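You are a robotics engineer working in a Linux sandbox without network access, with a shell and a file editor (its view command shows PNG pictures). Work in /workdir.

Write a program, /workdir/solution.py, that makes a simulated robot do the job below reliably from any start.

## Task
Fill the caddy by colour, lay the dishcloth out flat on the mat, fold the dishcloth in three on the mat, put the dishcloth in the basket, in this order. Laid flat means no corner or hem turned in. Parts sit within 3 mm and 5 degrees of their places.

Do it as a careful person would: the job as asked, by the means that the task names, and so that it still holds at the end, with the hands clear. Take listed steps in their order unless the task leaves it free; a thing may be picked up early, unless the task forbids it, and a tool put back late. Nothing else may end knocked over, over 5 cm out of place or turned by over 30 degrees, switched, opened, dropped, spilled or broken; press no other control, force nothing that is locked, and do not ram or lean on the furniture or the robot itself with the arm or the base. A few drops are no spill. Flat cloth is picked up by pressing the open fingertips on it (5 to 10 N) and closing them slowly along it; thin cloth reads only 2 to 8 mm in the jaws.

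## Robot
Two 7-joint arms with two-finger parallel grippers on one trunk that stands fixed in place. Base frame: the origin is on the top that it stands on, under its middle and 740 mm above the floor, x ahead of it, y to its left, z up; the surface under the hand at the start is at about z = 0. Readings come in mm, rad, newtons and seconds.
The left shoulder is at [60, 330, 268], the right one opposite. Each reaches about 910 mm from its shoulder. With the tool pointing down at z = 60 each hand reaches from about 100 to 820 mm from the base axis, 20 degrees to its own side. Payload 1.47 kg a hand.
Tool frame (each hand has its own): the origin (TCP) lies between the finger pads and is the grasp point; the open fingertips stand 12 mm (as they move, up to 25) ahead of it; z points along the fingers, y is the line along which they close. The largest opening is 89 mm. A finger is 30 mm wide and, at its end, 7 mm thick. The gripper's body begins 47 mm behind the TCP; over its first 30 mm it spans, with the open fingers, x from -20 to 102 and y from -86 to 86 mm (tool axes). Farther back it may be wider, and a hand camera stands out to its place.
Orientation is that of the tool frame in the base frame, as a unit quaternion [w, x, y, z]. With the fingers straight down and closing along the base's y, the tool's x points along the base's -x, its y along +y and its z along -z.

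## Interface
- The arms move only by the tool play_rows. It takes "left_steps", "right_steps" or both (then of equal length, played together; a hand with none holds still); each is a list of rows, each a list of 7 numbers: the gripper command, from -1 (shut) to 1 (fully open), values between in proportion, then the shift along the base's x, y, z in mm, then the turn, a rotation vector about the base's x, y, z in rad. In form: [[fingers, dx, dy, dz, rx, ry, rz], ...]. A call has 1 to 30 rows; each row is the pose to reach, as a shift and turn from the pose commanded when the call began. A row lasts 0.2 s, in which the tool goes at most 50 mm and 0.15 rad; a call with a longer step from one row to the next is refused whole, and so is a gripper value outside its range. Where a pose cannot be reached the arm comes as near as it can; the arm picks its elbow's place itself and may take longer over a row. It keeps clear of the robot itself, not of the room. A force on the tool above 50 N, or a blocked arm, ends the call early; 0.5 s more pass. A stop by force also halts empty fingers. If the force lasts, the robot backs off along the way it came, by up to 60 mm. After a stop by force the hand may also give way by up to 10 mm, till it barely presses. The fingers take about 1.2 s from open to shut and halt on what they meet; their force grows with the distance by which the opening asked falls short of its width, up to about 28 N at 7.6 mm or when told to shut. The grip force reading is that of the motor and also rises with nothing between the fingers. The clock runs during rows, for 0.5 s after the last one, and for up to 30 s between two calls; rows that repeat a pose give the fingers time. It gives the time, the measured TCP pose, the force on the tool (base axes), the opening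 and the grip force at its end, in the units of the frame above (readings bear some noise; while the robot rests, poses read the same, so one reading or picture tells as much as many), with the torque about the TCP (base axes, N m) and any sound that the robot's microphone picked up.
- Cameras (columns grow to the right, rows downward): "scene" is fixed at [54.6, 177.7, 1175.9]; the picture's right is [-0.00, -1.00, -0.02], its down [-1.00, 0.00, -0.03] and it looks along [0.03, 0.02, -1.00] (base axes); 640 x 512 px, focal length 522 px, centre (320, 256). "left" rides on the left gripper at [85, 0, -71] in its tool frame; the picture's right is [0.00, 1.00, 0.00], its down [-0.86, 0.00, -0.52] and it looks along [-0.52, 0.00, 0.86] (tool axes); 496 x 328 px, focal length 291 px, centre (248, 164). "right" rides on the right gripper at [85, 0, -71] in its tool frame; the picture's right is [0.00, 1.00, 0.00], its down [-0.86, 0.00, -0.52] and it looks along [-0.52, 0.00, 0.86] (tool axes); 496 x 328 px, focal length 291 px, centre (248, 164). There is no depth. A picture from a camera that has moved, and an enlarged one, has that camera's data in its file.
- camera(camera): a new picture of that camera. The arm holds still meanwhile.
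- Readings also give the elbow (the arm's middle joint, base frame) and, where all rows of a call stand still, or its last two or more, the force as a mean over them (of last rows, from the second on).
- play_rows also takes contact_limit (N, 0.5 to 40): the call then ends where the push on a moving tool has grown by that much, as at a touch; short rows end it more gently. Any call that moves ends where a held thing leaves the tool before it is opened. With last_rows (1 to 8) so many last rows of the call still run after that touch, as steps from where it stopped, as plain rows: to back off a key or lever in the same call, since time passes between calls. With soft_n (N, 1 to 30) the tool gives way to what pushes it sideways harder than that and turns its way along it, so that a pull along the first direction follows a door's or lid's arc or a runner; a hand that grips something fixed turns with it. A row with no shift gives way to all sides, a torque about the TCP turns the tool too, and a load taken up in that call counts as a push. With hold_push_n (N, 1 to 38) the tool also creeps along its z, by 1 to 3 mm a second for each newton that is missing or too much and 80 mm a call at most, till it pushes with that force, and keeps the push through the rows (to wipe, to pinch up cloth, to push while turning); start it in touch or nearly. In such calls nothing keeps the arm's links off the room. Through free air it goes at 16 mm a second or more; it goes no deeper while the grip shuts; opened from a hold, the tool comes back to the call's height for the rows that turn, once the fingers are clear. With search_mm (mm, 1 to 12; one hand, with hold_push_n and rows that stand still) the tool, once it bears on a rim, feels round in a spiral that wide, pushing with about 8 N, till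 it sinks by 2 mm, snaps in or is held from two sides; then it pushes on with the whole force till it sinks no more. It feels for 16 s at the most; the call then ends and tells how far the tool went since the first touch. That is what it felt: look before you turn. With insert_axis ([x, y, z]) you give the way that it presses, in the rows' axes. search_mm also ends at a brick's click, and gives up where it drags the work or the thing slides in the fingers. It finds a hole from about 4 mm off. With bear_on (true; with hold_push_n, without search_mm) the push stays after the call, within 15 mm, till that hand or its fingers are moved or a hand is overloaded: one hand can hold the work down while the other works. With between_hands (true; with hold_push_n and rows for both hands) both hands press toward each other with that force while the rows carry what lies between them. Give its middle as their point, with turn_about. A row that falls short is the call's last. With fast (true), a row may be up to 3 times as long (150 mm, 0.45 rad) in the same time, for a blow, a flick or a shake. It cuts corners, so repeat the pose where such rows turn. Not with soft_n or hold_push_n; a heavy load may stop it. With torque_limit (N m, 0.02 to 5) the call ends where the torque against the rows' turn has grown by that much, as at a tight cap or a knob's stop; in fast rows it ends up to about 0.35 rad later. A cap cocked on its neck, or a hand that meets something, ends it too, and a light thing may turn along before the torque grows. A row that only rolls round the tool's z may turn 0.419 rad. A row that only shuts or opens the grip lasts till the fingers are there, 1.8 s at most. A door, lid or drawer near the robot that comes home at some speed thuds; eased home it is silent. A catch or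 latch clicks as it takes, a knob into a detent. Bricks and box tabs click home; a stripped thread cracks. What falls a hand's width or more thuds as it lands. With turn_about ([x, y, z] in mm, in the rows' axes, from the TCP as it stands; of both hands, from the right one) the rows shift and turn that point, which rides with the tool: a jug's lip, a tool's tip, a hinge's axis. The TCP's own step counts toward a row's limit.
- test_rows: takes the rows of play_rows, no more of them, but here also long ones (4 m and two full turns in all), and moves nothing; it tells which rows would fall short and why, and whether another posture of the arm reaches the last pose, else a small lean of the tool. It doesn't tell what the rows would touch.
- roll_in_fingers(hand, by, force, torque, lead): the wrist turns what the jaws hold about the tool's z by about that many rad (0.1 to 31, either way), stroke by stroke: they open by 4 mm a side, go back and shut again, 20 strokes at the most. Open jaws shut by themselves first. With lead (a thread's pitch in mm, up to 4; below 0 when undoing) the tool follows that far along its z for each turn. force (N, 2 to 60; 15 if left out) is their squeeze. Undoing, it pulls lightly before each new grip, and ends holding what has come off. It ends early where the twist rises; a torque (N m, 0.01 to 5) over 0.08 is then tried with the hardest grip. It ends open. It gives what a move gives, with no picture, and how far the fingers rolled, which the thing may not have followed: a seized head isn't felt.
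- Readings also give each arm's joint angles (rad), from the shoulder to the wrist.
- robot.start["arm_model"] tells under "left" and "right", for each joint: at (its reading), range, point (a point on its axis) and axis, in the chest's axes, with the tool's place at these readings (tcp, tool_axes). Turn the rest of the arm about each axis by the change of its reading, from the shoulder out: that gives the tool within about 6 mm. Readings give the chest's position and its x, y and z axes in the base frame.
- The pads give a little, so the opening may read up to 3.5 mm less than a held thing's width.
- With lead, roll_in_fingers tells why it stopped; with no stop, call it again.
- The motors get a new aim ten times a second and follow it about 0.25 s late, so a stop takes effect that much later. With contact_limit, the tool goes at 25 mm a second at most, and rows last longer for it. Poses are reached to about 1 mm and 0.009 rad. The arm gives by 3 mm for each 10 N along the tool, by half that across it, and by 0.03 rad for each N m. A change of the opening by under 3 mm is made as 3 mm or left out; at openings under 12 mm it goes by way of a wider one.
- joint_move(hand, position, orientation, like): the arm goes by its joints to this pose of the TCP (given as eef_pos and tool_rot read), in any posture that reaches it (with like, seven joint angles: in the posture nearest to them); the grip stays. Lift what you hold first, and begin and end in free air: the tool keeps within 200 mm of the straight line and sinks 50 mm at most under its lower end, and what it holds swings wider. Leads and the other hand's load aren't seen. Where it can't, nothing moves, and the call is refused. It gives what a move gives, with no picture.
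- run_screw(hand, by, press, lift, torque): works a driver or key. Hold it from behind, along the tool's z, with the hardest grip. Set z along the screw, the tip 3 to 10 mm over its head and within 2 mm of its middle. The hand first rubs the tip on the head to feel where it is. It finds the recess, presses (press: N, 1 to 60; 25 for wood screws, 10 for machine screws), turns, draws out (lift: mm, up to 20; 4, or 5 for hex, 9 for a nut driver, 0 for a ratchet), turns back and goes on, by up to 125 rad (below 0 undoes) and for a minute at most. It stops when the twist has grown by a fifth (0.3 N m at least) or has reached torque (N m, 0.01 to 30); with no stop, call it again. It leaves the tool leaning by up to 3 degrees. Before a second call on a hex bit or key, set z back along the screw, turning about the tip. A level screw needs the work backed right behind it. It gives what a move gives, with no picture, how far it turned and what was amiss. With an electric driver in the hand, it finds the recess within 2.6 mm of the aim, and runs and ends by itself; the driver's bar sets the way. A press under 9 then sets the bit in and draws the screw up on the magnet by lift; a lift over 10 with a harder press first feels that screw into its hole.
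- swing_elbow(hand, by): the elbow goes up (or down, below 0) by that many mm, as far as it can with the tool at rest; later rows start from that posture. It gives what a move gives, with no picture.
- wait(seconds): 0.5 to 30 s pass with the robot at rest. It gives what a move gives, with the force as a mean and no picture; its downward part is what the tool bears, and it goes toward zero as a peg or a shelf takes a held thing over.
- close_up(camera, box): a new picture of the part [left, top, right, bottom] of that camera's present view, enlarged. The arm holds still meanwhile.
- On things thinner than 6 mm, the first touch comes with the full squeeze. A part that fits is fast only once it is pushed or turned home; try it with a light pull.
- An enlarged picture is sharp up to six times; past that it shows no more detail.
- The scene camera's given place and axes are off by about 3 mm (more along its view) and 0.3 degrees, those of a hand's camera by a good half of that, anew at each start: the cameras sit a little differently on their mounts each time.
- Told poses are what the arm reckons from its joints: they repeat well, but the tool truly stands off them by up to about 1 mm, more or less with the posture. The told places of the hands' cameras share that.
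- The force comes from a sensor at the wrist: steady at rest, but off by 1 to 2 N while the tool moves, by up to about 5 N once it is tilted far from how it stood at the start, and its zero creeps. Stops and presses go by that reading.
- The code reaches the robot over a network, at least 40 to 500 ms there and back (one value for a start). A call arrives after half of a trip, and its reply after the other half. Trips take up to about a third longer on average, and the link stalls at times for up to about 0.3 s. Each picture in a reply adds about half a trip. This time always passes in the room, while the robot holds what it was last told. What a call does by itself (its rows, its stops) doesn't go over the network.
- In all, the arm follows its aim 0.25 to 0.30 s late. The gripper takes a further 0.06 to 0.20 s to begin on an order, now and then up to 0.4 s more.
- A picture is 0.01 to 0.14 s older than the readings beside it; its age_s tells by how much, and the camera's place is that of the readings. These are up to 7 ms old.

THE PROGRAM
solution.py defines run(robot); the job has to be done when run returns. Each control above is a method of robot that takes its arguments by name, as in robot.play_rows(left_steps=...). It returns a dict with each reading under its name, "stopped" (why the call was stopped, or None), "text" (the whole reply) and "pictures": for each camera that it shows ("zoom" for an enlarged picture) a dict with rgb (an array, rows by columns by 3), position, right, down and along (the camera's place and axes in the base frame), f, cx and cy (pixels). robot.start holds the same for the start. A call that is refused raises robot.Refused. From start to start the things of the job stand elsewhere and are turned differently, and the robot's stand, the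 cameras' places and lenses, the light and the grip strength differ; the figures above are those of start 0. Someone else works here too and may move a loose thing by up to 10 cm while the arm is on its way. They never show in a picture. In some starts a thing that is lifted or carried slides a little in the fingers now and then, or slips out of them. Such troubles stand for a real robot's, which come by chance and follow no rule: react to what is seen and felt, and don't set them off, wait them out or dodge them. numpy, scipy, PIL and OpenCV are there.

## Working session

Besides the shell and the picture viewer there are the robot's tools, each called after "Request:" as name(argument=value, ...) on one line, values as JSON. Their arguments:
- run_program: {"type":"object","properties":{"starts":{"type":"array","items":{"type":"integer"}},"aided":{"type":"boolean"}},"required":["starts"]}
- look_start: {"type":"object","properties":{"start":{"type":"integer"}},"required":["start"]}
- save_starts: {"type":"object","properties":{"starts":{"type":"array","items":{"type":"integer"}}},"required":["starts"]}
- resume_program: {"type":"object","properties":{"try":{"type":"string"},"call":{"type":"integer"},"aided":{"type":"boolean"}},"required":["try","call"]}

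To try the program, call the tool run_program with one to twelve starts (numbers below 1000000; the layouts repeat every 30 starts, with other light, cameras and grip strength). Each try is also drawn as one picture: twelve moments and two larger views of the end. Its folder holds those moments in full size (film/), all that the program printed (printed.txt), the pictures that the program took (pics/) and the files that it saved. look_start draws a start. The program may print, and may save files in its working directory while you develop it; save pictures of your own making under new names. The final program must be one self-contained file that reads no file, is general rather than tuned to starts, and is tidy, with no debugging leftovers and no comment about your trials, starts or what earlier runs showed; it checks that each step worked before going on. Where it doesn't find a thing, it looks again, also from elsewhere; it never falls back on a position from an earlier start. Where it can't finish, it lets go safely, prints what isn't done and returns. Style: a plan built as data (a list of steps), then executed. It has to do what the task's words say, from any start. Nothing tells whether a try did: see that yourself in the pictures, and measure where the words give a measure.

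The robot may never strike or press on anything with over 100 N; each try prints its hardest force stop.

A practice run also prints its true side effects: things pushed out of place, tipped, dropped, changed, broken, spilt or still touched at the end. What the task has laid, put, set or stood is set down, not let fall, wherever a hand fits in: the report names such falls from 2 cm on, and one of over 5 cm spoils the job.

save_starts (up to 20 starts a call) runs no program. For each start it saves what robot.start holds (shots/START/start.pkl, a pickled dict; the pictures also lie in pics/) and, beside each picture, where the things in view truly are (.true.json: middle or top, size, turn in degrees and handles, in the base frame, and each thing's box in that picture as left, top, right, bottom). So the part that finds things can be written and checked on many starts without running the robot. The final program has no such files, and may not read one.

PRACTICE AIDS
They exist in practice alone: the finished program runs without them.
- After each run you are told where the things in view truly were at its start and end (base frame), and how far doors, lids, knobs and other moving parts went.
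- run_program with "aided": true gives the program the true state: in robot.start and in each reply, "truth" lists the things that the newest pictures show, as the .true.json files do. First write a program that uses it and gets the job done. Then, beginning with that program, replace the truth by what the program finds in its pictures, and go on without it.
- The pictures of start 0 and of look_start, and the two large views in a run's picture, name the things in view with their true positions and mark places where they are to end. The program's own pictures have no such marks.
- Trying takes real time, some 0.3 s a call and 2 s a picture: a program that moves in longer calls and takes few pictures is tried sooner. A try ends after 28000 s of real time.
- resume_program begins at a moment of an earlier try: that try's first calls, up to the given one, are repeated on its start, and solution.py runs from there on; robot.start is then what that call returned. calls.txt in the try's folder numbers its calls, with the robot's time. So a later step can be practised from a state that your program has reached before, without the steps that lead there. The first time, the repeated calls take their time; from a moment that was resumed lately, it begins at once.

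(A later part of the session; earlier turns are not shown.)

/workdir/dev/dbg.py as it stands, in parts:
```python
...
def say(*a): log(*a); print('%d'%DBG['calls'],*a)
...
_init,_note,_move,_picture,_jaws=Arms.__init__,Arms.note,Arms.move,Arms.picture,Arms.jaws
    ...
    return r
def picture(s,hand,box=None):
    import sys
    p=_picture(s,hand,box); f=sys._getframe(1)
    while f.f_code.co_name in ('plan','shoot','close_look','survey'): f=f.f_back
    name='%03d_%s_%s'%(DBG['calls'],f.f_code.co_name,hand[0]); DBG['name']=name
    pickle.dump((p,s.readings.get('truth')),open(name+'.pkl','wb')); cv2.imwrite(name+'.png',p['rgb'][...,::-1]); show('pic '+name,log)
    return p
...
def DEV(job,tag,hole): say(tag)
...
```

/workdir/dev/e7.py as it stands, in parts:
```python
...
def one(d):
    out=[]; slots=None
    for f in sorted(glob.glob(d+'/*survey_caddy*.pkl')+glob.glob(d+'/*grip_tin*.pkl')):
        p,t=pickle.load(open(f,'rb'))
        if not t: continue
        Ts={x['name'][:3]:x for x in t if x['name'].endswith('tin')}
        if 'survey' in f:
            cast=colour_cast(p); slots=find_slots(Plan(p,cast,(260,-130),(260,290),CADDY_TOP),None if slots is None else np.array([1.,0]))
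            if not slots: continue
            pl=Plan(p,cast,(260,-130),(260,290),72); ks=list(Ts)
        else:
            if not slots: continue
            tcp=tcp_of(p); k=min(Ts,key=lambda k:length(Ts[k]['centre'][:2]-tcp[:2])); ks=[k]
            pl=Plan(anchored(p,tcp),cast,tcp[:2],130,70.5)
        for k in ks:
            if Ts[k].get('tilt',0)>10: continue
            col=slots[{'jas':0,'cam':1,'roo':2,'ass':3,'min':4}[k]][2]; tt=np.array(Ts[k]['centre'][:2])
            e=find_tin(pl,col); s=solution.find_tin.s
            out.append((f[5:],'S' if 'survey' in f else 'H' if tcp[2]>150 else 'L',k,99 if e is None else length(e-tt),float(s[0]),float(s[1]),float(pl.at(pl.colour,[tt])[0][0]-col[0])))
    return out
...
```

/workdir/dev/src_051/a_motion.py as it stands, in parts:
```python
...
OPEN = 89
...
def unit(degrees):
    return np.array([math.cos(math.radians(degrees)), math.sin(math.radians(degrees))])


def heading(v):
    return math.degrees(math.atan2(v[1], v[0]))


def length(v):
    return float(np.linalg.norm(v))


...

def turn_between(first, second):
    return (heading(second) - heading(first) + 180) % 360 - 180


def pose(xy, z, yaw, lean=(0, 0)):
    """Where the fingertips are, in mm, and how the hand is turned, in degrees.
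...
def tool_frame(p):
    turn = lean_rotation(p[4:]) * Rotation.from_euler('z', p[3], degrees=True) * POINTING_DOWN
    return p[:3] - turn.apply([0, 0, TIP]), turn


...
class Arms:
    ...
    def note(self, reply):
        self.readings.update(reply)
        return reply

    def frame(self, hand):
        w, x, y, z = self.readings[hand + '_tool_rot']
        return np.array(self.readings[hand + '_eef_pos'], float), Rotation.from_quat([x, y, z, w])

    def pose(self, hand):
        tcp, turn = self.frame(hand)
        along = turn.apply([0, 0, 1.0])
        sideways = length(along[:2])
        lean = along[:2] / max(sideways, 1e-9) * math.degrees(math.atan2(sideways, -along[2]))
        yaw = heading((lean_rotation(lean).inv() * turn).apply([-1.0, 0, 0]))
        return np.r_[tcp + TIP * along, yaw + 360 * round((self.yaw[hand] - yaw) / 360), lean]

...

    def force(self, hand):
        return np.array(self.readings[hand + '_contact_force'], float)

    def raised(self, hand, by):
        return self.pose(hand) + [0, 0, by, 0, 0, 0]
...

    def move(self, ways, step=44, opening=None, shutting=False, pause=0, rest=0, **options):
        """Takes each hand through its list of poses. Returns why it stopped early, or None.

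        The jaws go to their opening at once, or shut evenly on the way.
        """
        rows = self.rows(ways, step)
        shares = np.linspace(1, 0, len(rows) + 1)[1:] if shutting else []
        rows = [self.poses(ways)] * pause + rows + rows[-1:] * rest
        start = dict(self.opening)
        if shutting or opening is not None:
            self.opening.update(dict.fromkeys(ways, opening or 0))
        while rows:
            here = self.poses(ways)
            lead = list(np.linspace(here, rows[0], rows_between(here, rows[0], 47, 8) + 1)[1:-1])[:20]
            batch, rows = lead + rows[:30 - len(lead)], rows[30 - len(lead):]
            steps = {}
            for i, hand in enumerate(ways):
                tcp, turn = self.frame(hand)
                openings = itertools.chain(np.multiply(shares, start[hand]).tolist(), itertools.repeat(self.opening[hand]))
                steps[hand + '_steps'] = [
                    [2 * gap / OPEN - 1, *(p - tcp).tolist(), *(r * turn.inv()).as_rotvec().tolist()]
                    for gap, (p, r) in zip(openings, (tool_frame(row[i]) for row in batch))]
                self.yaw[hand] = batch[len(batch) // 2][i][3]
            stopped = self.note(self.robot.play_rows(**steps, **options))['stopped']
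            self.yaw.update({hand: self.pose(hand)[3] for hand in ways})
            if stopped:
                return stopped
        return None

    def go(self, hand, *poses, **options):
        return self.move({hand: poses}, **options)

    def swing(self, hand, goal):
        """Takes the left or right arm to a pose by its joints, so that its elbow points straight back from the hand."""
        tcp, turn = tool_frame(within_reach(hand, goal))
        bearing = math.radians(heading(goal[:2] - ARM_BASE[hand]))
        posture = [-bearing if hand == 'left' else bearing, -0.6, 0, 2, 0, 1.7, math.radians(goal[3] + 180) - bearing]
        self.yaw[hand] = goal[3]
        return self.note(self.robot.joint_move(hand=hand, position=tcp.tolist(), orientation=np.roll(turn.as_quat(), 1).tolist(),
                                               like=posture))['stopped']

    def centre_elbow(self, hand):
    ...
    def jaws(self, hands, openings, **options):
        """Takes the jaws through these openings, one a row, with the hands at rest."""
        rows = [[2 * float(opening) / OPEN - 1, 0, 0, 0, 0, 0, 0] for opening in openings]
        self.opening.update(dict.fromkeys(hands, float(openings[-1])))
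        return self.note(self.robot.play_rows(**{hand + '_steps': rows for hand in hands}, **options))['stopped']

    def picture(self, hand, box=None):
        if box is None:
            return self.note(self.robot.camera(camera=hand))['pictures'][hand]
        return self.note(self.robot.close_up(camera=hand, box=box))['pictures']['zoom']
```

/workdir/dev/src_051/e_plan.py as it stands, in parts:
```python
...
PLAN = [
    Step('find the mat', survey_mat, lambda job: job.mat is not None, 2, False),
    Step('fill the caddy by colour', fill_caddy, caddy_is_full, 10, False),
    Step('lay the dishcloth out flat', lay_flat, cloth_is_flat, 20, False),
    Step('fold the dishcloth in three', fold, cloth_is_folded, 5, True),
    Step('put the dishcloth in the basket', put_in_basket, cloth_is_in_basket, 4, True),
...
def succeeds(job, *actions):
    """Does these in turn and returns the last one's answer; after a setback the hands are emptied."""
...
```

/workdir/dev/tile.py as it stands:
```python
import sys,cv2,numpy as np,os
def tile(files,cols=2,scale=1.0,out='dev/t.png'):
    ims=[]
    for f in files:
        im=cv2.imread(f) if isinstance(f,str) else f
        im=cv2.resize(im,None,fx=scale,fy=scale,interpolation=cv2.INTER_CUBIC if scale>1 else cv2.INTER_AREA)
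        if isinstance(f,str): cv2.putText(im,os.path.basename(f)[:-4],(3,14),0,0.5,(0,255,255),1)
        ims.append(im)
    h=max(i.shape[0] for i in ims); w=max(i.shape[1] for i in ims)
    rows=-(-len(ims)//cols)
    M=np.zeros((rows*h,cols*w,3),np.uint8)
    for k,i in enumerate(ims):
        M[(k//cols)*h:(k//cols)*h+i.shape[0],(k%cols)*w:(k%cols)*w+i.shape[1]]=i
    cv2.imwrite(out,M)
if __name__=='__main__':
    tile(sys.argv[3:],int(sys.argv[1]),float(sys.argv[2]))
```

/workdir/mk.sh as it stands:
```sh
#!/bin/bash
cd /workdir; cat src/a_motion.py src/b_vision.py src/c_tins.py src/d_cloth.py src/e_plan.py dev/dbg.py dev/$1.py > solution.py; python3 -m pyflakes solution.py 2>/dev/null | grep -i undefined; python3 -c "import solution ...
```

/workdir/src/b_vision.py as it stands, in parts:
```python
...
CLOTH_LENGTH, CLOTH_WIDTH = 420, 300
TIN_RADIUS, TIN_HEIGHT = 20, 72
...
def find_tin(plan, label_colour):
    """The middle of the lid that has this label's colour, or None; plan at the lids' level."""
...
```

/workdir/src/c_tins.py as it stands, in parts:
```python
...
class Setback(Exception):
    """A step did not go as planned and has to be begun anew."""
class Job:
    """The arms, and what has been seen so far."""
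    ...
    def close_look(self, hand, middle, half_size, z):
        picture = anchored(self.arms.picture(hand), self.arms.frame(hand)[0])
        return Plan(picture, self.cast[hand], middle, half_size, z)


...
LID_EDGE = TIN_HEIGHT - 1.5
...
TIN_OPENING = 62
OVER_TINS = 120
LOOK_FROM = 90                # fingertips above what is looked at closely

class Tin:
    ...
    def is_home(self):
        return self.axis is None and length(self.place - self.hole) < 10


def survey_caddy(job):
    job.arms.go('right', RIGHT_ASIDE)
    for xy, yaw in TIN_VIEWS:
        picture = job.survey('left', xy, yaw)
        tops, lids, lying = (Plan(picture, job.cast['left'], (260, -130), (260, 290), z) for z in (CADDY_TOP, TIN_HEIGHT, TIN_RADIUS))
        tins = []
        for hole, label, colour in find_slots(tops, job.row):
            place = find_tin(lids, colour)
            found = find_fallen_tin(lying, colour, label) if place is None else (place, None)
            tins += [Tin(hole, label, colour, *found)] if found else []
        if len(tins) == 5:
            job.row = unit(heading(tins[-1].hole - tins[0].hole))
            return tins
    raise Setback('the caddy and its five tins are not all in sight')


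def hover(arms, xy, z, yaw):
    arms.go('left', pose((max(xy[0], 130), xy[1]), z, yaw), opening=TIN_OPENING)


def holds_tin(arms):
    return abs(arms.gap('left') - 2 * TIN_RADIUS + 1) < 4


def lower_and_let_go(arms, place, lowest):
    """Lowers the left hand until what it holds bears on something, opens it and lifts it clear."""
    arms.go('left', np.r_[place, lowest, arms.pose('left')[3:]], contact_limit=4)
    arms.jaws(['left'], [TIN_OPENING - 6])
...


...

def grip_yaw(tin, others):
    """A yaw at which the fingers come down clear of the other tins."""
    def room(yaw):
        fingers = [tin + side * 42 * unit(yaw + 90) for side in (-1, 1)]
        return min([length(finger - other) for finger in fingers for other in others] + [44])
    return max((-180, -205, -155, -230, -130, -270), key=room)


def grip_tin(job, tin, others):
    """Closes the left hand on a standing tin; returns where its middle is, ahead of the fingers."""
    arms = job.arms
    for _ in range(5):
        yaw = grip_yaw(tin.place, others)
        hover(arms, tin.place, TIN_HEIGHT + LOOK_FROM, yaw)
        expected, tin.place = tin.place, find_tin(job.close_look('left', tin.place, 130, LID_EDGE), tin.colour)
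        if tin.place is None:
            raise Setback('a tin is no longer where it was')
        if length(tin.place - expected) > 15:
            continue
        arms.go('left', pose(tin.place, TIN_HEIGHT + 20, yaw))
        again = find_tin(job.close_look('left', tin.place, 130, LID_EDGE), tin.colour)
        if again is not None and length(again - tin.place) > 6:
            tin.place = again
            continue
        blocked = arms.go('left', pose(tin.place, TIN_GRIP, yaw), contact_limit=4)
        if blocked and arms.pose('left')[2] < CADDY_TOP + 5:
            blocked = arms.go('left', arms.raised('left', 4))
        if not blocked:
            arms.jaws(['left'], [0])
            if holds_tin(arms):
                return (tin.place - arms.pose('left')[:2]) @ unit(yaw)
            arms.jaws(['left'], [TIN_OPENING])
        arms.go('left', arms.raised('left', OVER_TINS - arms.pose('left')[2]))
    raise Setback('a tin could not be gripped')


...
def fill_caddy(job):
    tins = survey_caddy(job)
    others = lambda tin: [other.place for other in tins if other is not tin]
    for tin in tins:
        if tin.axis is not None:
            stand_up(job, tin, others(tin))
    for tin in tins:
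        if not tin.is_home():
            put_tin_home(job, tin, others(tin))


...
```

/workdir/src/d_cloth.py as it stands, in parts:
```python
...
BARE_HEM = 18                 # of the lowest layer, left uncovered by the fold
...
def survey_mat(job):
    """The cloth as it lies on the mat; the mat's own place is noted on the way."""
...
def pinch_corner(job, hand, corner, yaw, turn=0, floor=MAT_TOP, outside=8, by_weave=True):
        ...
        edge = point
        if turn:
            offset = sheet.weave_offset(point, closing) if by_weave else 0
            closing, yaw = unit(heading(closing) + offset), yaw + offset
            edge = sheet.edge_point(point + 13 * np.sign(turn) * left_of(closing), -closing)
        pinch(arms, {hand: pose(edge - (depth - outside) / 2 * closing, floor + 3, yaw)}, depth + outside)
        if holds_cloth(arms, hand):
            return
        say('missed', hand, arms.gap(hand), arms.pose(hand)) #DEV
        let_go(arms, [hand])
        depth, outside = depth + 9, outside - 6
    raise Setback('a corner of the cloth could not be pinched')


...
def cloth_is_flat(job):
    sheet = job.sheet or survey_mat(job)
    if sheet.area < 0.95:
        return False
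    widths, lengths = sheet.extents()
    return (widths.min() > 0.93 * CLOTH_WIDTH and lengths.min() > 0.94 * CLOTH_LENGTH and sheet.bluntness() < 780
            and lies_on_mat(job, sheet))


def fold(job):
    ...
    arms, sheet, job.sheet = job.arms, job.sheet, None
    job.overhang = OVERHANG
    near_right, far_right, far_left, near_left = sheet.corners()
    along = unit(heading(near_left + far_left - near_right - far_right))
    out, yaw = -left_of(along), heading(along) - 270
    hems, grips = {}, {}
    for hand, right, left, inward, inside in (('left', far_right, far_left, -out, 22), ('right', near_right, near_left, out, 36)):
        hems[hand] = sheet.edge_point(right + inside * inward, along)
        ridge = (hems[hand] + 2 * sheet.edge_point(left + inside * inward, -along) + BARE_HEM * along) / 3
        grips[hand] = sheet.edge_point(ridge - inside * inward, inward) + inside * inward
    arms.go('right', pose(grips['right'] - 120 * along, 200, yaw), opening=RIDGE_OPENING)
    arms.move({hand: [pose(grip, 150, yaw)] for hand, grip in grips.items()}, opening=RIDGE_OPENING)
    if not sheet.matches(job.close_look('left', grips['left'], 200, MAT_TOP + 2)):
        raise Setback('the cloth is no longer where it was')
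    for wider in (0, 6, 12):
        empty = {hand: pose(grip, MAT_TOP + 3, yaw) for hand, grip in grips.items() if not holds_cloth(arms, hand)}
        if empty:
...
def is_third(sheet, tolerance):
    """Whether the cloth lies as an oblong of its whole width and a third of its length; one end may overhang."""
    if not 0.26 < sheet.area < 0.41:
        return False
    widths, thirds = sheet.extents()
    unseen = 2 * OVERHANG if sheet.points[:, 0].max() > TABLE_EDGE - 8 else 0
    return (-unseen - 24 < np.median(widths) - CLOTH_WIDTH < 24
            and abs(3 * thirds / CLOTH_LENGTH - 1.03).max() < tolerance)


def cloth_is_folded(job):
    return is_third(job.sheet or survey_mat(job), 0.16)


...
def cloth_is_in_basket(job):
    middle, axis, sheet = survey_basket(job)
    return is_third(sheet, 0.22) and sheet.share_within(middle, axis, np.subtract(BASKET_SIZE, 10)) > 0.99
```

```bash
cd /workdir; cp -r src dev/src_056; python3 - <<'E'
import re
def sub(f,a,b):
    s=open(f).read(); assert s.count(a)==1,(f,a,s.count(a)); open(f,'w').write(s.replace(a,b))
A,C,D='src/a_motion.py','src/c_tins.py','src/d_cloth.py'
sub(A,'''    def move(self, ways,''','''    def row(self, hand, opening, p):
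        (tcp, turn), (goal, goal_turn) = self.frame(hand), tool_frame(p)
        return [2 * opening / OPEN - 1, *(goal - tcp).tolist(), *(goal_turn * turn.inv()).as_rotvec().tolist()]

    def reaches(self, hand, *poses):
        rows = [self.row(hand, self.opening[hand], p) for p in poses]
        return 'fall short' not in self.robot.test_rows(**{hand + '_steps': rows})['text']

    def move(self, ways,''')
sub(A,'''                tcp, turn = self.frame(hand)
                openings = itertools.chain(np.multiply(shares, start[hand]).tolist(), itertools.repeat(self.opening[hand]))
                steps[hand + '_steps'] = [
                    [2 * gap / OPEN - 1, *(p - tcp).tolist(), *(r * turn.inv()).as_rotvec().tolist()]
                    for gap, (p, r) in zip(openings, (tool_frame(row[i]) for row in batch))]
''','''                openings = itertools.chain(np.multiply(shares, start[hand]).tolist(), itertools.repeat(self.opening[hand]))
                steps[hand + '_steps'] = [self.row(hand, gap, row[i]) for gap, row in zip(openings, batch)]
''')
sub(C,'''LOOK_FROM = 90 ''','''CRAMPED = 72                  # at a lesser x the robot's own body is in the way of an upright hand
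LOOK_FROM = 90 ''')
sub(C,"(260, -130), (260, 290), z)","(230, -130), (290, 290), z)")
sub(C,'''def grip_yaw(tin, others):''','''def bring_out(job, tin):
    """Reaches in aslant for a tin that stands close to the robot, and stands it beside the mat."""
    arms, spot = job.arms, job.mat[0] + [20, -37]
    hover(arms, tin.place, TIN_HEIGHT + LOOK_FROM, -180)
    place = find_tin(job.close_look('left', tin.place, 130, LID_EDGE), tin.colour)
    if place is None or place[0] > CRAMPED + 10:
        raise Setback('a tin is no longer where it was')
    for lean, yaw in itertools.product((14, 26), (-180, -205, -230, -255)):
        at = lambda xy, z: pose(xy + 0.4 * lean * unit(yaw), z, yaw, lean * unit(yaw))
        way_in, way_out = [at(spot, OVER_TINS), at(place, 95), at(place, 42)], [at(place, 52), at(spot, 52)]
        if arms.reaches('left', *way_in, *way_out):
            break
    else:
        raise Setback('a tin stands out of reach')
    if not arms.go('left', *way_in, contact_limit=4):
        arms.jaws(['left'], [0])
    if not holds_tin(arms) or arms.go('left', *way_out, contact_limit=4) or not holds_tin(arms):
        arms.jaws(['left'], [TIN_OPENING])
        arms.go('left', at(arms.pose('left')[:2], 95), way_in[0])
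        raise Setback('a tin could not be brought out')
    lower_and_let_go(arms, way_out[-1][:2], 38)
    tin.place = spot


def grip_yaw(tin, others):''')
sub(C,'''        if tin.place is None:
            raise Setback('a tin is no longer where it was')
        if length''','''        if tin.place is None or tin.place[0] < CRAMPED - 10:
            raise Setback('a tin is no longer where it was')
        if length''')
sub(C,'''        if again is not None and length(again - tin.place) > 6:''','''        if again is not None and length(again - tin.place) > 6:''')
sub(C,'''    for tin in tins:
        if not tin.is_home():''','''    for tin in sorted(tins, key=lambda tin: tin.place[0] < CRAMPED):
        if tin.place[0] < CRAMPED:
            bring_out(job, tin)
        if not tin.is_home():''')
sub(D,"if sheet.area < 0.95:","if sheet.area < 0.94:")
sub(D,"+ BARE_HEM * along) / 3","+ BARE_HEM * along) / 3 + 3 * along")
sub(D,'''    return (-unseen - 24 < np.median(widths) - CLOTH_WIDTH < 24
            and abs(3 * thirds / CLOTH_LENGTH - 1.03).max() < tolerance)''','''    errors = abs(3 * thirds / CLOTH_LENGTH - 1.03)
    return (-unseen - 24 < np.median(widths) - CLOTH_WIDTH < 24
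            and np.median(errors) < tolerance and errors.max() < tolerance + 0.07)''')
sub(D,"survey_mat(job), 0.16)","survey_mat(job), 0.13)")
sub(D,"is_third(sheet, 0.22)","is_third(sheet, 0.17)")
E
sed -i 's/(260,-130),(260,290)/(230,-130),(290,290)/g' dev/e7.py
cat > dev/x9.py <<'E'
@guarded
def run(robot):
    job=Job(robot); job.mat=np.array([[93,-66],[466,426.]]); job.row=np.array([1.,0])
    for i in range(5):
        if succeeds(job,fill_caddy,caddy_is_full): print('full'); break
E
./mk.sh x9; time python3 dev/e7.py 2>&1 | tail -40
```

```text
28 841
S jas 102 none 0 wrong 0 score min [0.29, 0.291, 0.291] 2nd max 0.02 db -0.01..0.18
S cam 102 none 0 wrong 0 score min [0.25, 0.263, 0.264] 2nd max 0.15 db 0.03..0.26
S roo 102 none 7 wrong 0 score min [0.269, 0.271, 0.283] 2nd max 0.00 db -0.99..0.40
S ass 102 none 0 wrong 0 score min [0.195, 0.199, 0.205] 2nd max 0.04 db -0.20..0.79
S min 102 none 0 wrong 0 score min [0.253, 0.261, 0.264] 2nd max 0.03 db -0.02..0.58
H jas 32 none 0 wrong 0 score min [0.287, 0.288, 0.288] 2nd max 0.00 db -0.30..-0.01
H cam 31 none 0 wrong 0 score min [0.286, 0.287, 0.287] 2nd max 0.00 db -0.17..0.09
H roo 32 none 0 wrong 0 score min [0.234, 0.247, 0.248] 2nd max 0.00 db -0.70..-0.13
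H ass 37 none 0 wrong 0 score min [0.201, 0.208, 0.209] 2nd max 0.00 db -0.62..0.11
H min 37 none 4 wrong 0 score min [0.219, 0.227, 0.235] 2nd max 0.04 db -4.68..-0.12
L jas 30 none 2 wrong 0 score min [0.249, 0.262, 0.27] 2nd max 0.00 db -0.77..-0.13
L cam 31 none 0 wrong 0 score min [0.252, 0.252, 0.267] 2nd max 0.00 db -0.55..-0.21
L roo 35 none 0 wrong 0 score min [0.194, 0.201, 0.239] 2nd max 0.00 db -0.79..-0.23
L ass 33 none 3 wrong 0 score min [0.17, 0.173, 0.177] 2nd max 0.00 db -0.85..-0.05
L min 33 none 0 wrong 0 score min [0.191, 0.202, 0.217] 2nd max 0.03 db -0.64..-0.30
('056_start59/090_grip_tin_l.pkl', 'H', 'min', 99, 0.013987966813147068, 0.013916059397161007, -4.676015377044678)
('056_start59/092_grip_tin_l.pkl', 'H', 'min', 99, 0.018348854035139084, 0.014886005781590939, -4.676015377044678)
('056_start59/100_grip_tin_l.pkl', 'H', 'min', 99, 0.016835277900099754, 0.015693798661231995, -4.676015377044678)
('056_start59/108_grip_tin_l.pkl', 'H', 'min', 99, 0.014232698827981949, 0.013583950698375702, -4.676015377044678)
('056_start59/123_survey_caddy_l.pkl', 'S', 'roo', 99, 0.0, 0.0, -0.9728178977966309)
('056_start59/132_survey_caddy_l.pkl', 'S', 'roo', 99, 0.0, 0.0, -0.9420833587646484)
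('056_start59/141_survey_caddy_l.pkl', 'S', 'roo', 99, 0.0, 0.0, -0.99007248878479)
('056_start59/150_survey_caddy_l.pkl', 'S', 'roo', 99, 0.0, 0.0, -0.9470224380493164)
('056_start59/159_survey_caddy_l.pkl', 'S', 'roo', 99, 0.0, 0.0, -0.9605281352996826)
('056_start59/168_survey_caddy_l.pkl', 'S', 'roo', 99, 0.0, 0.0, -0.949831485748291)
('056_start59/177_survey_caddy_l.pkl', 'S', 'roo', 99, 0.0, 0.0, -0.947012186050415)
real	1m11.929s
user	1m53.272s
sys	0m3.085s
```

Request:
resume_program(try="056_start59", call=91, aided=true)

```text
start 59: the program ran to its end; ended at 249 s after 77 calls; force stops 0; side effects: none; picture: runs/058_start59/film.png
truly, at the start (base frame, mm): mint tin middle [222.0, -125.0, 36.0], turned 125.0 degrees; assam tin middle [434.0, -120.0, 36.0], turned 44.0 degrees; rooibos tin middle [75.0, -102.0, 36.0], turned 131.0 degrees; camomile tin middle [363.0, -116.0, 36.0], turned 72.0 degrees; jasmine tin middle [296.0, -118.0, 36.0], turned 97.0 degrees; dishcloth middle [268.0, 566.0, 23.0], its own corners [[150.0, 472.0, 9.0], [392.0, 529.0, 13.0], [385.0, 662.0, 9.0], [136.0, 620.0, 9.0]], 32% lying open; mat top [280.0, 180.0, 3.0], turned 90.0 degrees; cloth basket top [241.0, 566.0, 8.0], turned 96.0 degrees; basket middle [241.0, 566.0, 21.0], turned 96.0 degrees; tea caddy middle [295.0, -225.0, 14.0], turned 90.0 degrees
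truly, at the end (base frame, mm): mint tin middle [411.0, -237.0, 42.0], turned 125.0 degrees; assam tin middle [354.0, -237.0, 42.0], turned 45.0 degrees; rooibos tin middle [296.0, -237.0, 42.0], turned 136.0 degrees; camomile tin middle [238.0, -238.0, 42.0], turned 72.0 degrees; jasmine tin middle [179.0, -238.0, 42.0], turned 98.0 degrees; dishcloth middle [268.0, 566.0, 23.0], its own corners [[150.0, 472.0, 9.0], [392.0, 529.0, 13.0], [385.0, 662.0, 9.0], [136.0, 620.0, 9.0]], 32% lying open; mat top [280.0, 180.0, 3.0], turned 90.0 degrees; cloth basket top [241.0, 566.0, 8.0], turned 96.0 degrees; tea caddy middle [295.0, -225.0, 14.0], turned 90.0 degrees
full
```

```bash
cd /workdir; grep -v ' pic ' runs/058_start59/log.txt | tail -32 | cut -c1-170; ls runs/058_start59/*.png | tail -14
```

```text
 34 178.8 move left [ 341.6 -168.6   63.4 -179.8    0.1    0.1] F [ 0.1  0.  -0.3] gap 39.3 q 1.39 0.53 -0.38 1.78 0.24 0.88 0.90
 36 182.0 move left [ 399.5 -190.2   63.2 -179.3   -0.1   -0.1] F [-0.1  0.2 -0.4] gap 39.3 q 1.26 0.69 -0.36 1.52 0.27 0.98 0.84
 38 184.8 move left [ 419.  -237.4   62.5 -179.3   -0.1   -0. ] F [0.3 0.1 0. ] gap 39.3 q 1.21 0.88 -0.33 1.19 0.28 1.12 0.88
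 40 185.8 move left [ 412.3 -236.6   63.4 -179.8   -0.1   -0.1] F [-0.1  0.  -0.4] gap 39.3 q 1.22 0.86 -0.33 1.22 0.28 1.11 0.88
 41 188.0 STOP stopped in row 1 (left hand): the force on the tool changed by as much as was asked; the commanded pose now li
 41 188.0 move left [ 411.8 -237.3   33.1 -179.3    0.2    0.5] F [0.1 0.4 0.7] gap 39.3 q 1.22 0.90 -0.31 1.23 0.28 1.06 0.89
 42 189.6 jaws left [ 411.7 -237.3   32.8 -179.4    0.1    0.5] F [0.1 0.  0.1] gap 56.1 
 43 190.7 move left [ 411.8 -236.7  119.8 -179.3    0.1    0.5] F [ 0.   0.  -0.5] gap 56.1 q 1.21 0.81 -0.32 1.14 0.24 1.24 0.91
 44 192.9 move left [ 129.9  -92.4  162.5 -180.3    0.3   -0.2] F [0.2 0.1 0.1] gap 61.9 q 1.61 -0.10 -0.20 2.27 -0.03 0.96 1.42
 46 203.3 move left [ -22.8  -92.2   41.9 -205.   -12.9    6.1] F [ 0.1 -0.1  0.3] gap 61.9 q 1.79 0.21 -0.13 2.29 0.38 0.77 0.93
 47 205.3 jaws left [ -22.8  -92.1   42.  -205.   -12.9    6.1] F [0.1 0.  0.7] gap 39.7 
 48 211.6 move left [ 108.2 -101.3   52.1 -205.   -12.5    5.8] F [-0.1  0.4  0. ] gap 39.7 q 1.59 0.23 -0.22 2.21 0.32 0.87 0.70
 49 213.0 STOP stopped in row 1 (left hand): the force on the tool changed by as much as was asked; the commanded pose now li
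 49 213.0 move left [ 107.6 -100.3   42.  -205.   -12.5    5.8] F [ 0.2 -0.1  1. ] gap 39.7 q 1.64 0.26 -0.27 2.22 0.35 0.85 0.68
 50 214.2 jaws left [ 107.6 -100.2   41.9 -205.   -12.5    5.9] F [0.  0.2 0.4] gap 56.1 
 51 215.2 move left [ 107.4  -99.8  120.5 -204.9  -12.7    5.8] F [0.2 0.  0.3] gap 56.1 q 1.63 0.10 -0.28 2.16 0.26 1.05 0.77
 52 217.1 move left [ 292.3 -236.   137.  -179.4    0.1    0.1] F [-0.3 -0.2 -0.5] gap 62.4 q 1.49 0.57 -0.41 1.49 0.24 1.13 1.05
 54 218.8 move left [ 129.5 -103.8  161.8 -179.9   -0.1   -0.1] F [0.  0.1 0.3] gap 62.4 q 1.75 -0.06 -0.34 2.23 -0.02 0.97 1.43
 56 220.0 move left [ 115.6 -103.6   93.1 -179.9   -0.2    0.2] F [ 0.  -0.1  0.7] gap 62.4 q 1.75 0.06 -0.30 2.32 0.03 0.77 1.42
 58 223.4 move left [ 115.  -103.5   26.2 -179.9    0.2    0. ] F [0.  0.  0.2] gap 62.4 q 1.80 0.22 -0.35 2.37 0.13 0.57 1.35
 59 224.9 jaws left [ 115.  -103.7   26.5 -180.3    0.2   -0.1] F [0.1 0.1 0.5] gap 38.9 
 61 227.0 move left [ 115.3 -104.    62.9 -180.3    0.2   -0.1] F [ 0.  -0.1 -0.3] gap 38.9 q 1.80 0.12 -0.36 2.35 0.06 0.68 1.40
 63 230.2 move left [ 170.5 -133.    62.2 -179.8   -0.2    0.1] F [-0.3  0.1  0. ] gap 38.9 q 1.70 0.24 -0.36 2.19 0.14 0.73 1.24
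 65 233.5 move left [ 225.5 -161.1   62.  -179.9    0.2   -0.1] F [ 0.1  0.1 -0.2] gap 38.9 q 1.63 0.37 -0.40 2.03 0.20 0.78 1.11
 67 236.8 move left [ 281.5 -190.8   63.1 -179.9   -0.3    0.1] F [-0.2  0.2 -0.5] gap 38.9 q 1.50 0.52 -0.38 1.80 0.25 0.87 1.00
 69 239.4 move left [ 295.8 -236.9   61.9 -179.4    0.1   -0.1] F [ 0.   0.3 -0.4] gap 38.9 q 1.46 0.66 -0.36 1.57 0.26 0.96 1.03
 70 241.8 STOP stopped in row 1 (left hand): the force on the tool changed by as much as was asked; the commanded pose now li
 70 241.8 move left [ 296.9 -237.6   32.6 -179.3    0.2   -0.1] F [-0.2  0.4  0.7] gap 38.9 q 1.44 0.71 -0.34 1.57 0.28 0.90 1.02
 71 243.6 jaws left [ 295.7 -237.    32.4 -179.4    0.2   -0.1] F [ 0.1 -0.2  0. ] gap 56.1 
 72 244.8 move left [ 295.5 -237.5  120.4 -179.4    0.2   -0.1] F [ 0.  -0.3  0.3] gap 56.1 q 1.45 0.59 -0.36 1.51 0.22 1.08 1.06
 73 245.6 move right [ 400.2 -480.1  350.1  -59.9   -0.1   -0.2] F [ 0.1 -0.1 -0.2] gap 88.8 q 0.57 -0.51 -0.72 1.95 -0.33 1.59 -2.18
 74 249.0 move left [ 280.1 -136.4  413.5 -270.     0.1  -30.7] F [-0.2  0.1  0.3] gap 88.8 q 1.42 -0.27 -0.35 1.90 0.19 1.02 -0.56
runs/058_start59/035_put_tin_home_l.png
runs/058_start59/037_put_tin_home_l.png
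runs/058_start59/039_put_tin_home_l.png
runs/058_start59/045_bring_out_l.png
runs/058_start59/053_put_tin_home_l.png
runs/058_start59/055_grip_tin_l.png
runs/058_start59/057_grip_tin_l.png
runs/058_start59/060_put_tin_home_l.png
runs/058_start59/062_put_tin_home_l.png
runs/058_start59/064_put_tin_home_l.png
runs/058_start59/066_put_tin_home_l.png
runs/058_start59/068_put_tin_home_l.png
runs/058_start59/075_survey_caddy_l.png
runs/058_start59/film.png
```

```bash
cd /workdir; cat dev/land.py; python3 dev/land.py 056; python3 dev/tile.py 5 0.75 $(for r in runs/056_start{49,50,51,52,53,54,55,56,57,58}; do ls $r/*survey_basket_l.png | tail -1; done)
```

```text
import sys,pickle,glob,numpy as np,re
sys.path.insert(0,'/workdir')
import solution as S
for d in sorted(glob.glob('runs/%s_start*'%sys.argv[1])):
    fs=sorted(glob.glob(d+'/*survey_basket_l.pkl'))
    p,t=pickle.load(open(fs[-1],'rb'))
    T={x['name']:x for x in t if isinstance(x,dict)}
    b=T['basket']; c=T['dishcloth']
    yaw=(b['yaw']+45)%90-45; ax=S.unit(yaw); m=np.array(b['centre'][:2])
    def rel(C):
        C=np.array(C,float); r=np.c_[(C[:,:2]-m)@ax,(C[:,:2]-m)@S.left_of(ax),C[:,2]]
        o=np.argsort(r[:,0]); n=r[o[:2]]; f=r[o[2:]]
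        return np.r_[n[np.argsort(n[:,1])],f[np.argsort(f[:,1])]].round().astype(int).tolist()
    print(d[9:].ljust(8),'nr nl fr fl',rel(c['own_corners']),c['lies_open'],c['top_z'])
    if len(sys.argv)>2:
        for line in open(d+'/log.txt'):
            mm=re.search(r' (over|taut|laid).*?(\[\[.*\]\])',line)
            if mm: print('     ',mm.group(1),rel(eval(mm.group(2))))
start48  nr nl fr fl [[-101, -83, 9], [-98, 66, 9], [146, -53, 13], [153, 80, 9]] 0.32 54.0
start49  nr nl fr fl [[-135, -78, 13], [-137, 65, 36], [140, -26, 9], [145, 75, 9]] 0.34 36.0
start50  nr nl fr fl [[-148, -79, 18], [-166, 53, 24], [143, -71, 9], [116, 81, 15]] 0.38 29.0
start51  nr nl fr fl [[-120, -77, 14], [-126, 56, 26], [142, -76, 10], [161, 62, 9]] 0.34 37.0
start52  nr nl fr fl [[-128, -86, 14], [-125, 50, 37], [147, -66, 9], [157, 69, 11]] 0.35 37.0
start53  nr nl fr fl [[-135, -72, 9], [-144, 33, 29], [140, -62, 9], [130, 85, 16]] 0.35 32.0
start54  nr nl fr fl [[-134, -65, 17], [-126, 66, 38], [143, -66, 9], [158, 75, 9]] 0.35 40.0
start55  nr nl fr fl [[-157, -91, 11], [-145, 51, 27], [134, -65, 15], [141, 80, 9]] 0.38 30.0
start56  nr nl fr fl [[-128, -86, 21], [-149, 74, 18], [153, -70, 9], [139, 77, 19]] 0.38 29.0
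start57  nr nl fr fl [[-134, -91, 13], [-137, 39, 20], [158, -67, 9], [141, 70, 27]] 0.36 34.0
start58  nr nl fr fl [[-143, -68, 11], [-140, 66, 36], [141, -59, 11], [141, 83, 9]] 0.35 36.0Traceback (most recent call last):
  File "/workdir/dev/land.py", line 6, in <module>
    p,t=pickle.load(open(fs[-1],'rb'))
                         ~~^^^^
IndexError: list index out of range
```

View /workdir/dev/t.png

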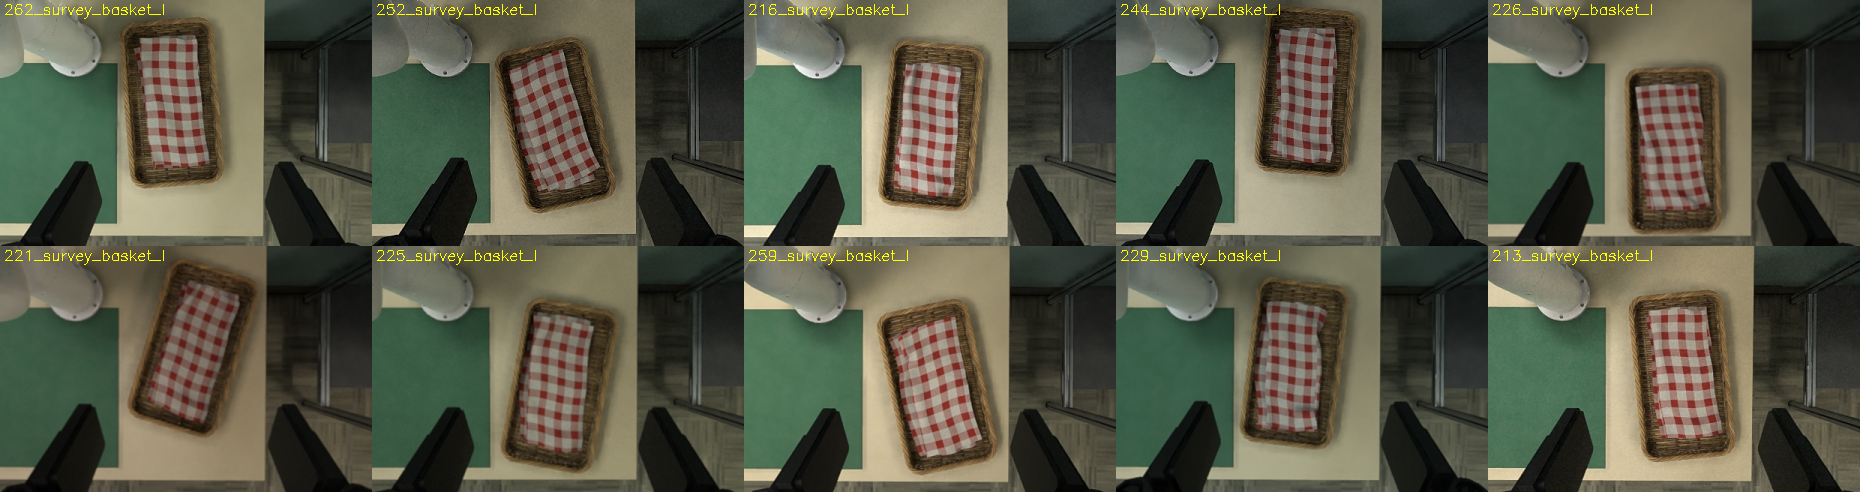

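```bash
cd /workdir; python3 - <<'E'
def sub(f,a,b):
    s=open(f).read(); assert s.count(a)==1,(f,a,s.count(a)); open(f,'w').write(s.replace(a,b))
A='src/a_motion.py'
sub(A,'''    def force(self, hand):
        return np.array(self.readings[hand + '_contact_force'], float)

''','')
sub(A,'''    def picture(self, hand, box=None):
        if box is None:
            return self.note(self.robot.camera(camera=hand))['pictures'][hand]
        return self.note(self.robot.close_up(camera=hand, box=box))['pictures']['zoom']
''','''    def picture(self, hand):
        return self.note(self.robot.camera(camera=hand))['pictures'][hand]
''')
sub('dev/dbg.py','''def picture(s,hand,box=None):
    import sys
    p=_picture(s,hand,box)''','''Arms.force=lambda s,h: np.array(s.readings[h+'_contact_force'],float)
def picture(s,hand):
    import sys
    p=_picture(s,hand)''')
sub('src/d_cloth.py','''        say('missed', hand''','''        say('missed', hand''')
open('src/0_head.py','w').write('''"""Fills the tea caddy by colour, spreads the dishcloth on the mat, folds it in three and lays it in the basket.

PLAN, at the end, lists the steps. Each is an action and a check by camera, and is repeated until the check holds.
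Lengths are in mm and angles in degrees, in the robot's base frame.
"""
''')
E
cat > mkfinal.sh <<'E'
#!/bin/bash
cd /workdir; cat src/0_head.py src/a_motion.py src/b_vision.py src/c_tins.py src/d_cloth.py src/e_plan.py | grep -v '#DEV$' > solution.py
python3 -c "import solution"; python3 - <<'P'
import ast,re,collections
s=open('/workdir/solution.py').read(); t=ast.parse(s)
words=collections.Counter(re.findall(r'\w+',s))
names=[n.name for n in ast.walk(t) if isinstance(n,(ast.FunctionDef,ast.ClassDef))]+[n.id for n in ast.walk(t) if isinstance(n,ast.Name) and isinstance(n.ctx,ast.Store)]
print('unused:',sorted({n for n in names if words[n]<2}),'lines',s.count('\n'),'longest',max(map(len,s.split('\n'))))
import builtins
defined=set(names)|{a.arg for n in ast.walk(t) if isinstance(n,ast.arguments) for a in n.args+n.kwonlyargs+[x for x in (n.vararg,n.kwarg) if x]}|{(a.asname or a.name).split('.')[0] for n in ast.walk(t) if isinstance(n,(ast.Import,ast.ImportFrom)) for a in n.names}|set(dir(builtins))|{n.name for n in ast.walk(t) if isinstance(n,ast.ExceptHandler)}
print('undefined:',{n.id for n in ast.walk(t) if isinstance(n,ast.Name)}-defined)
P
E
chmod +x mkfinal.sh; ./mkfinal.sh; grep -n '#DEV' src/*.py | cut -c1-170
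```

```text
unused: ['turn_between'] lines 1249 longest 134
undefined: set()
src/b_vision.py:212:    find_tin.s=(scores.max(initial=0),len(scores) and scores[np.linalg.norm(middles-middles[np.argmax(scores)],axis=1)>25].max(initial=0)) #DEV
src/b_vision.py:226:    find_fallen_tin.s=(scores.max(initial=0),) #DEV
src/b_vision.py:336:        self.costs = [(round(cost(p)), p[0].point, p[1].point) for p in sorted(pairs, key=cost)] #DEV
src/c_tins.py:215:        DEV(job,'searched',hole) #DEV
src/d_cloth.py:85:        log('corner', expected, point) #DEV
src/d_cloth.py:98:        say('missed', hand, arms.gap(hand), arms.pose(hand)) #DEV
src/d_cloth.py:184:    log('span', span) #DEV
src/d_cloth.py:199:    log('pairs', sheet.costs[:3]) #DEV
src/d_cloth.py:243:            if wider: say('ridge', wider, arms.gap('left'), arms.gap('right')) #DEV
src/d_cloth.py:249:            log('hem', hand, (sheet.edge_point(line_up(hand, 19), along) - hems[hand]) @ along) #DEV
src/d_cloth.py:293:    arms.picture('right') #DEV
src/d_cloth.py:300:        log('missing', missing) #DEV
src/d_cloth.py:319:    log('edge', edge, end, heading(out)) #DEV
src/d_cloth.py:329:    arms.picture('left'); say('scooped', arms.gap('left'), end, round(heading(out))) #DEV
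src/d_cloth.py:333:        show('lifted', log) #DEV
src/d_cloth.py:357:    log('swung', arms.readings['left_joint angles']) #DEV
src/d_cloth.py:358:    arms.picture('left'); show('over %s'%arms.pose('left')[:2],log) #DEV
src/d_cloth.py:361:    arms.picture('left'); show('taut',log) #DEV
src/d_cloth.py:363:    arms.picture('left'); show('laid',log) #DEV
```

```bash
cd /workdir; python3 - <<'E'
def sub(f,a,b):
    s=open(f).read(); assert s.count(a)==1,(f,a,s.count(a)); open(f,'w').write(s.replace(a,b))
A='src/a_motion.py'
sub(A,'''def turn_between(first, second):
    return (heading(second) - heading(first) + 180) % 360 - 180


''','')
sub(A,'''        """Takes the left or right arm to a pose by its joints, so that its elbow points straight back from the hand."""''',
'''        """Takes an arm to a pose by its joints, its elbow straight back from the hand. Returns why not, or None."""''')
sub(A,'''        self.yaw[hand] = goal[3]
        return self.note(self.robot.joint_move(hand=hand, position=tcp.tolist(), orientation=np.roll(turn.as_quat(), 1).tolist(),
                                               like=posture))['stopped']
''','''        try:
            reply = self.robot.joint_move(hand=hand, position=tcp.tolist(), like=posture,
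                                          orientation=np.roll(turn.as_quat(), 1).tolist())
        except self.robot.Refused as refusal:
            return str(refusal)
        self.yaw[hand] = goal[3]
        return self.note(reply)['stopped']
''')
E
./mkfinal.sh
```

```text
unused: [] lines 1249 longest 134
undefined: set()
```

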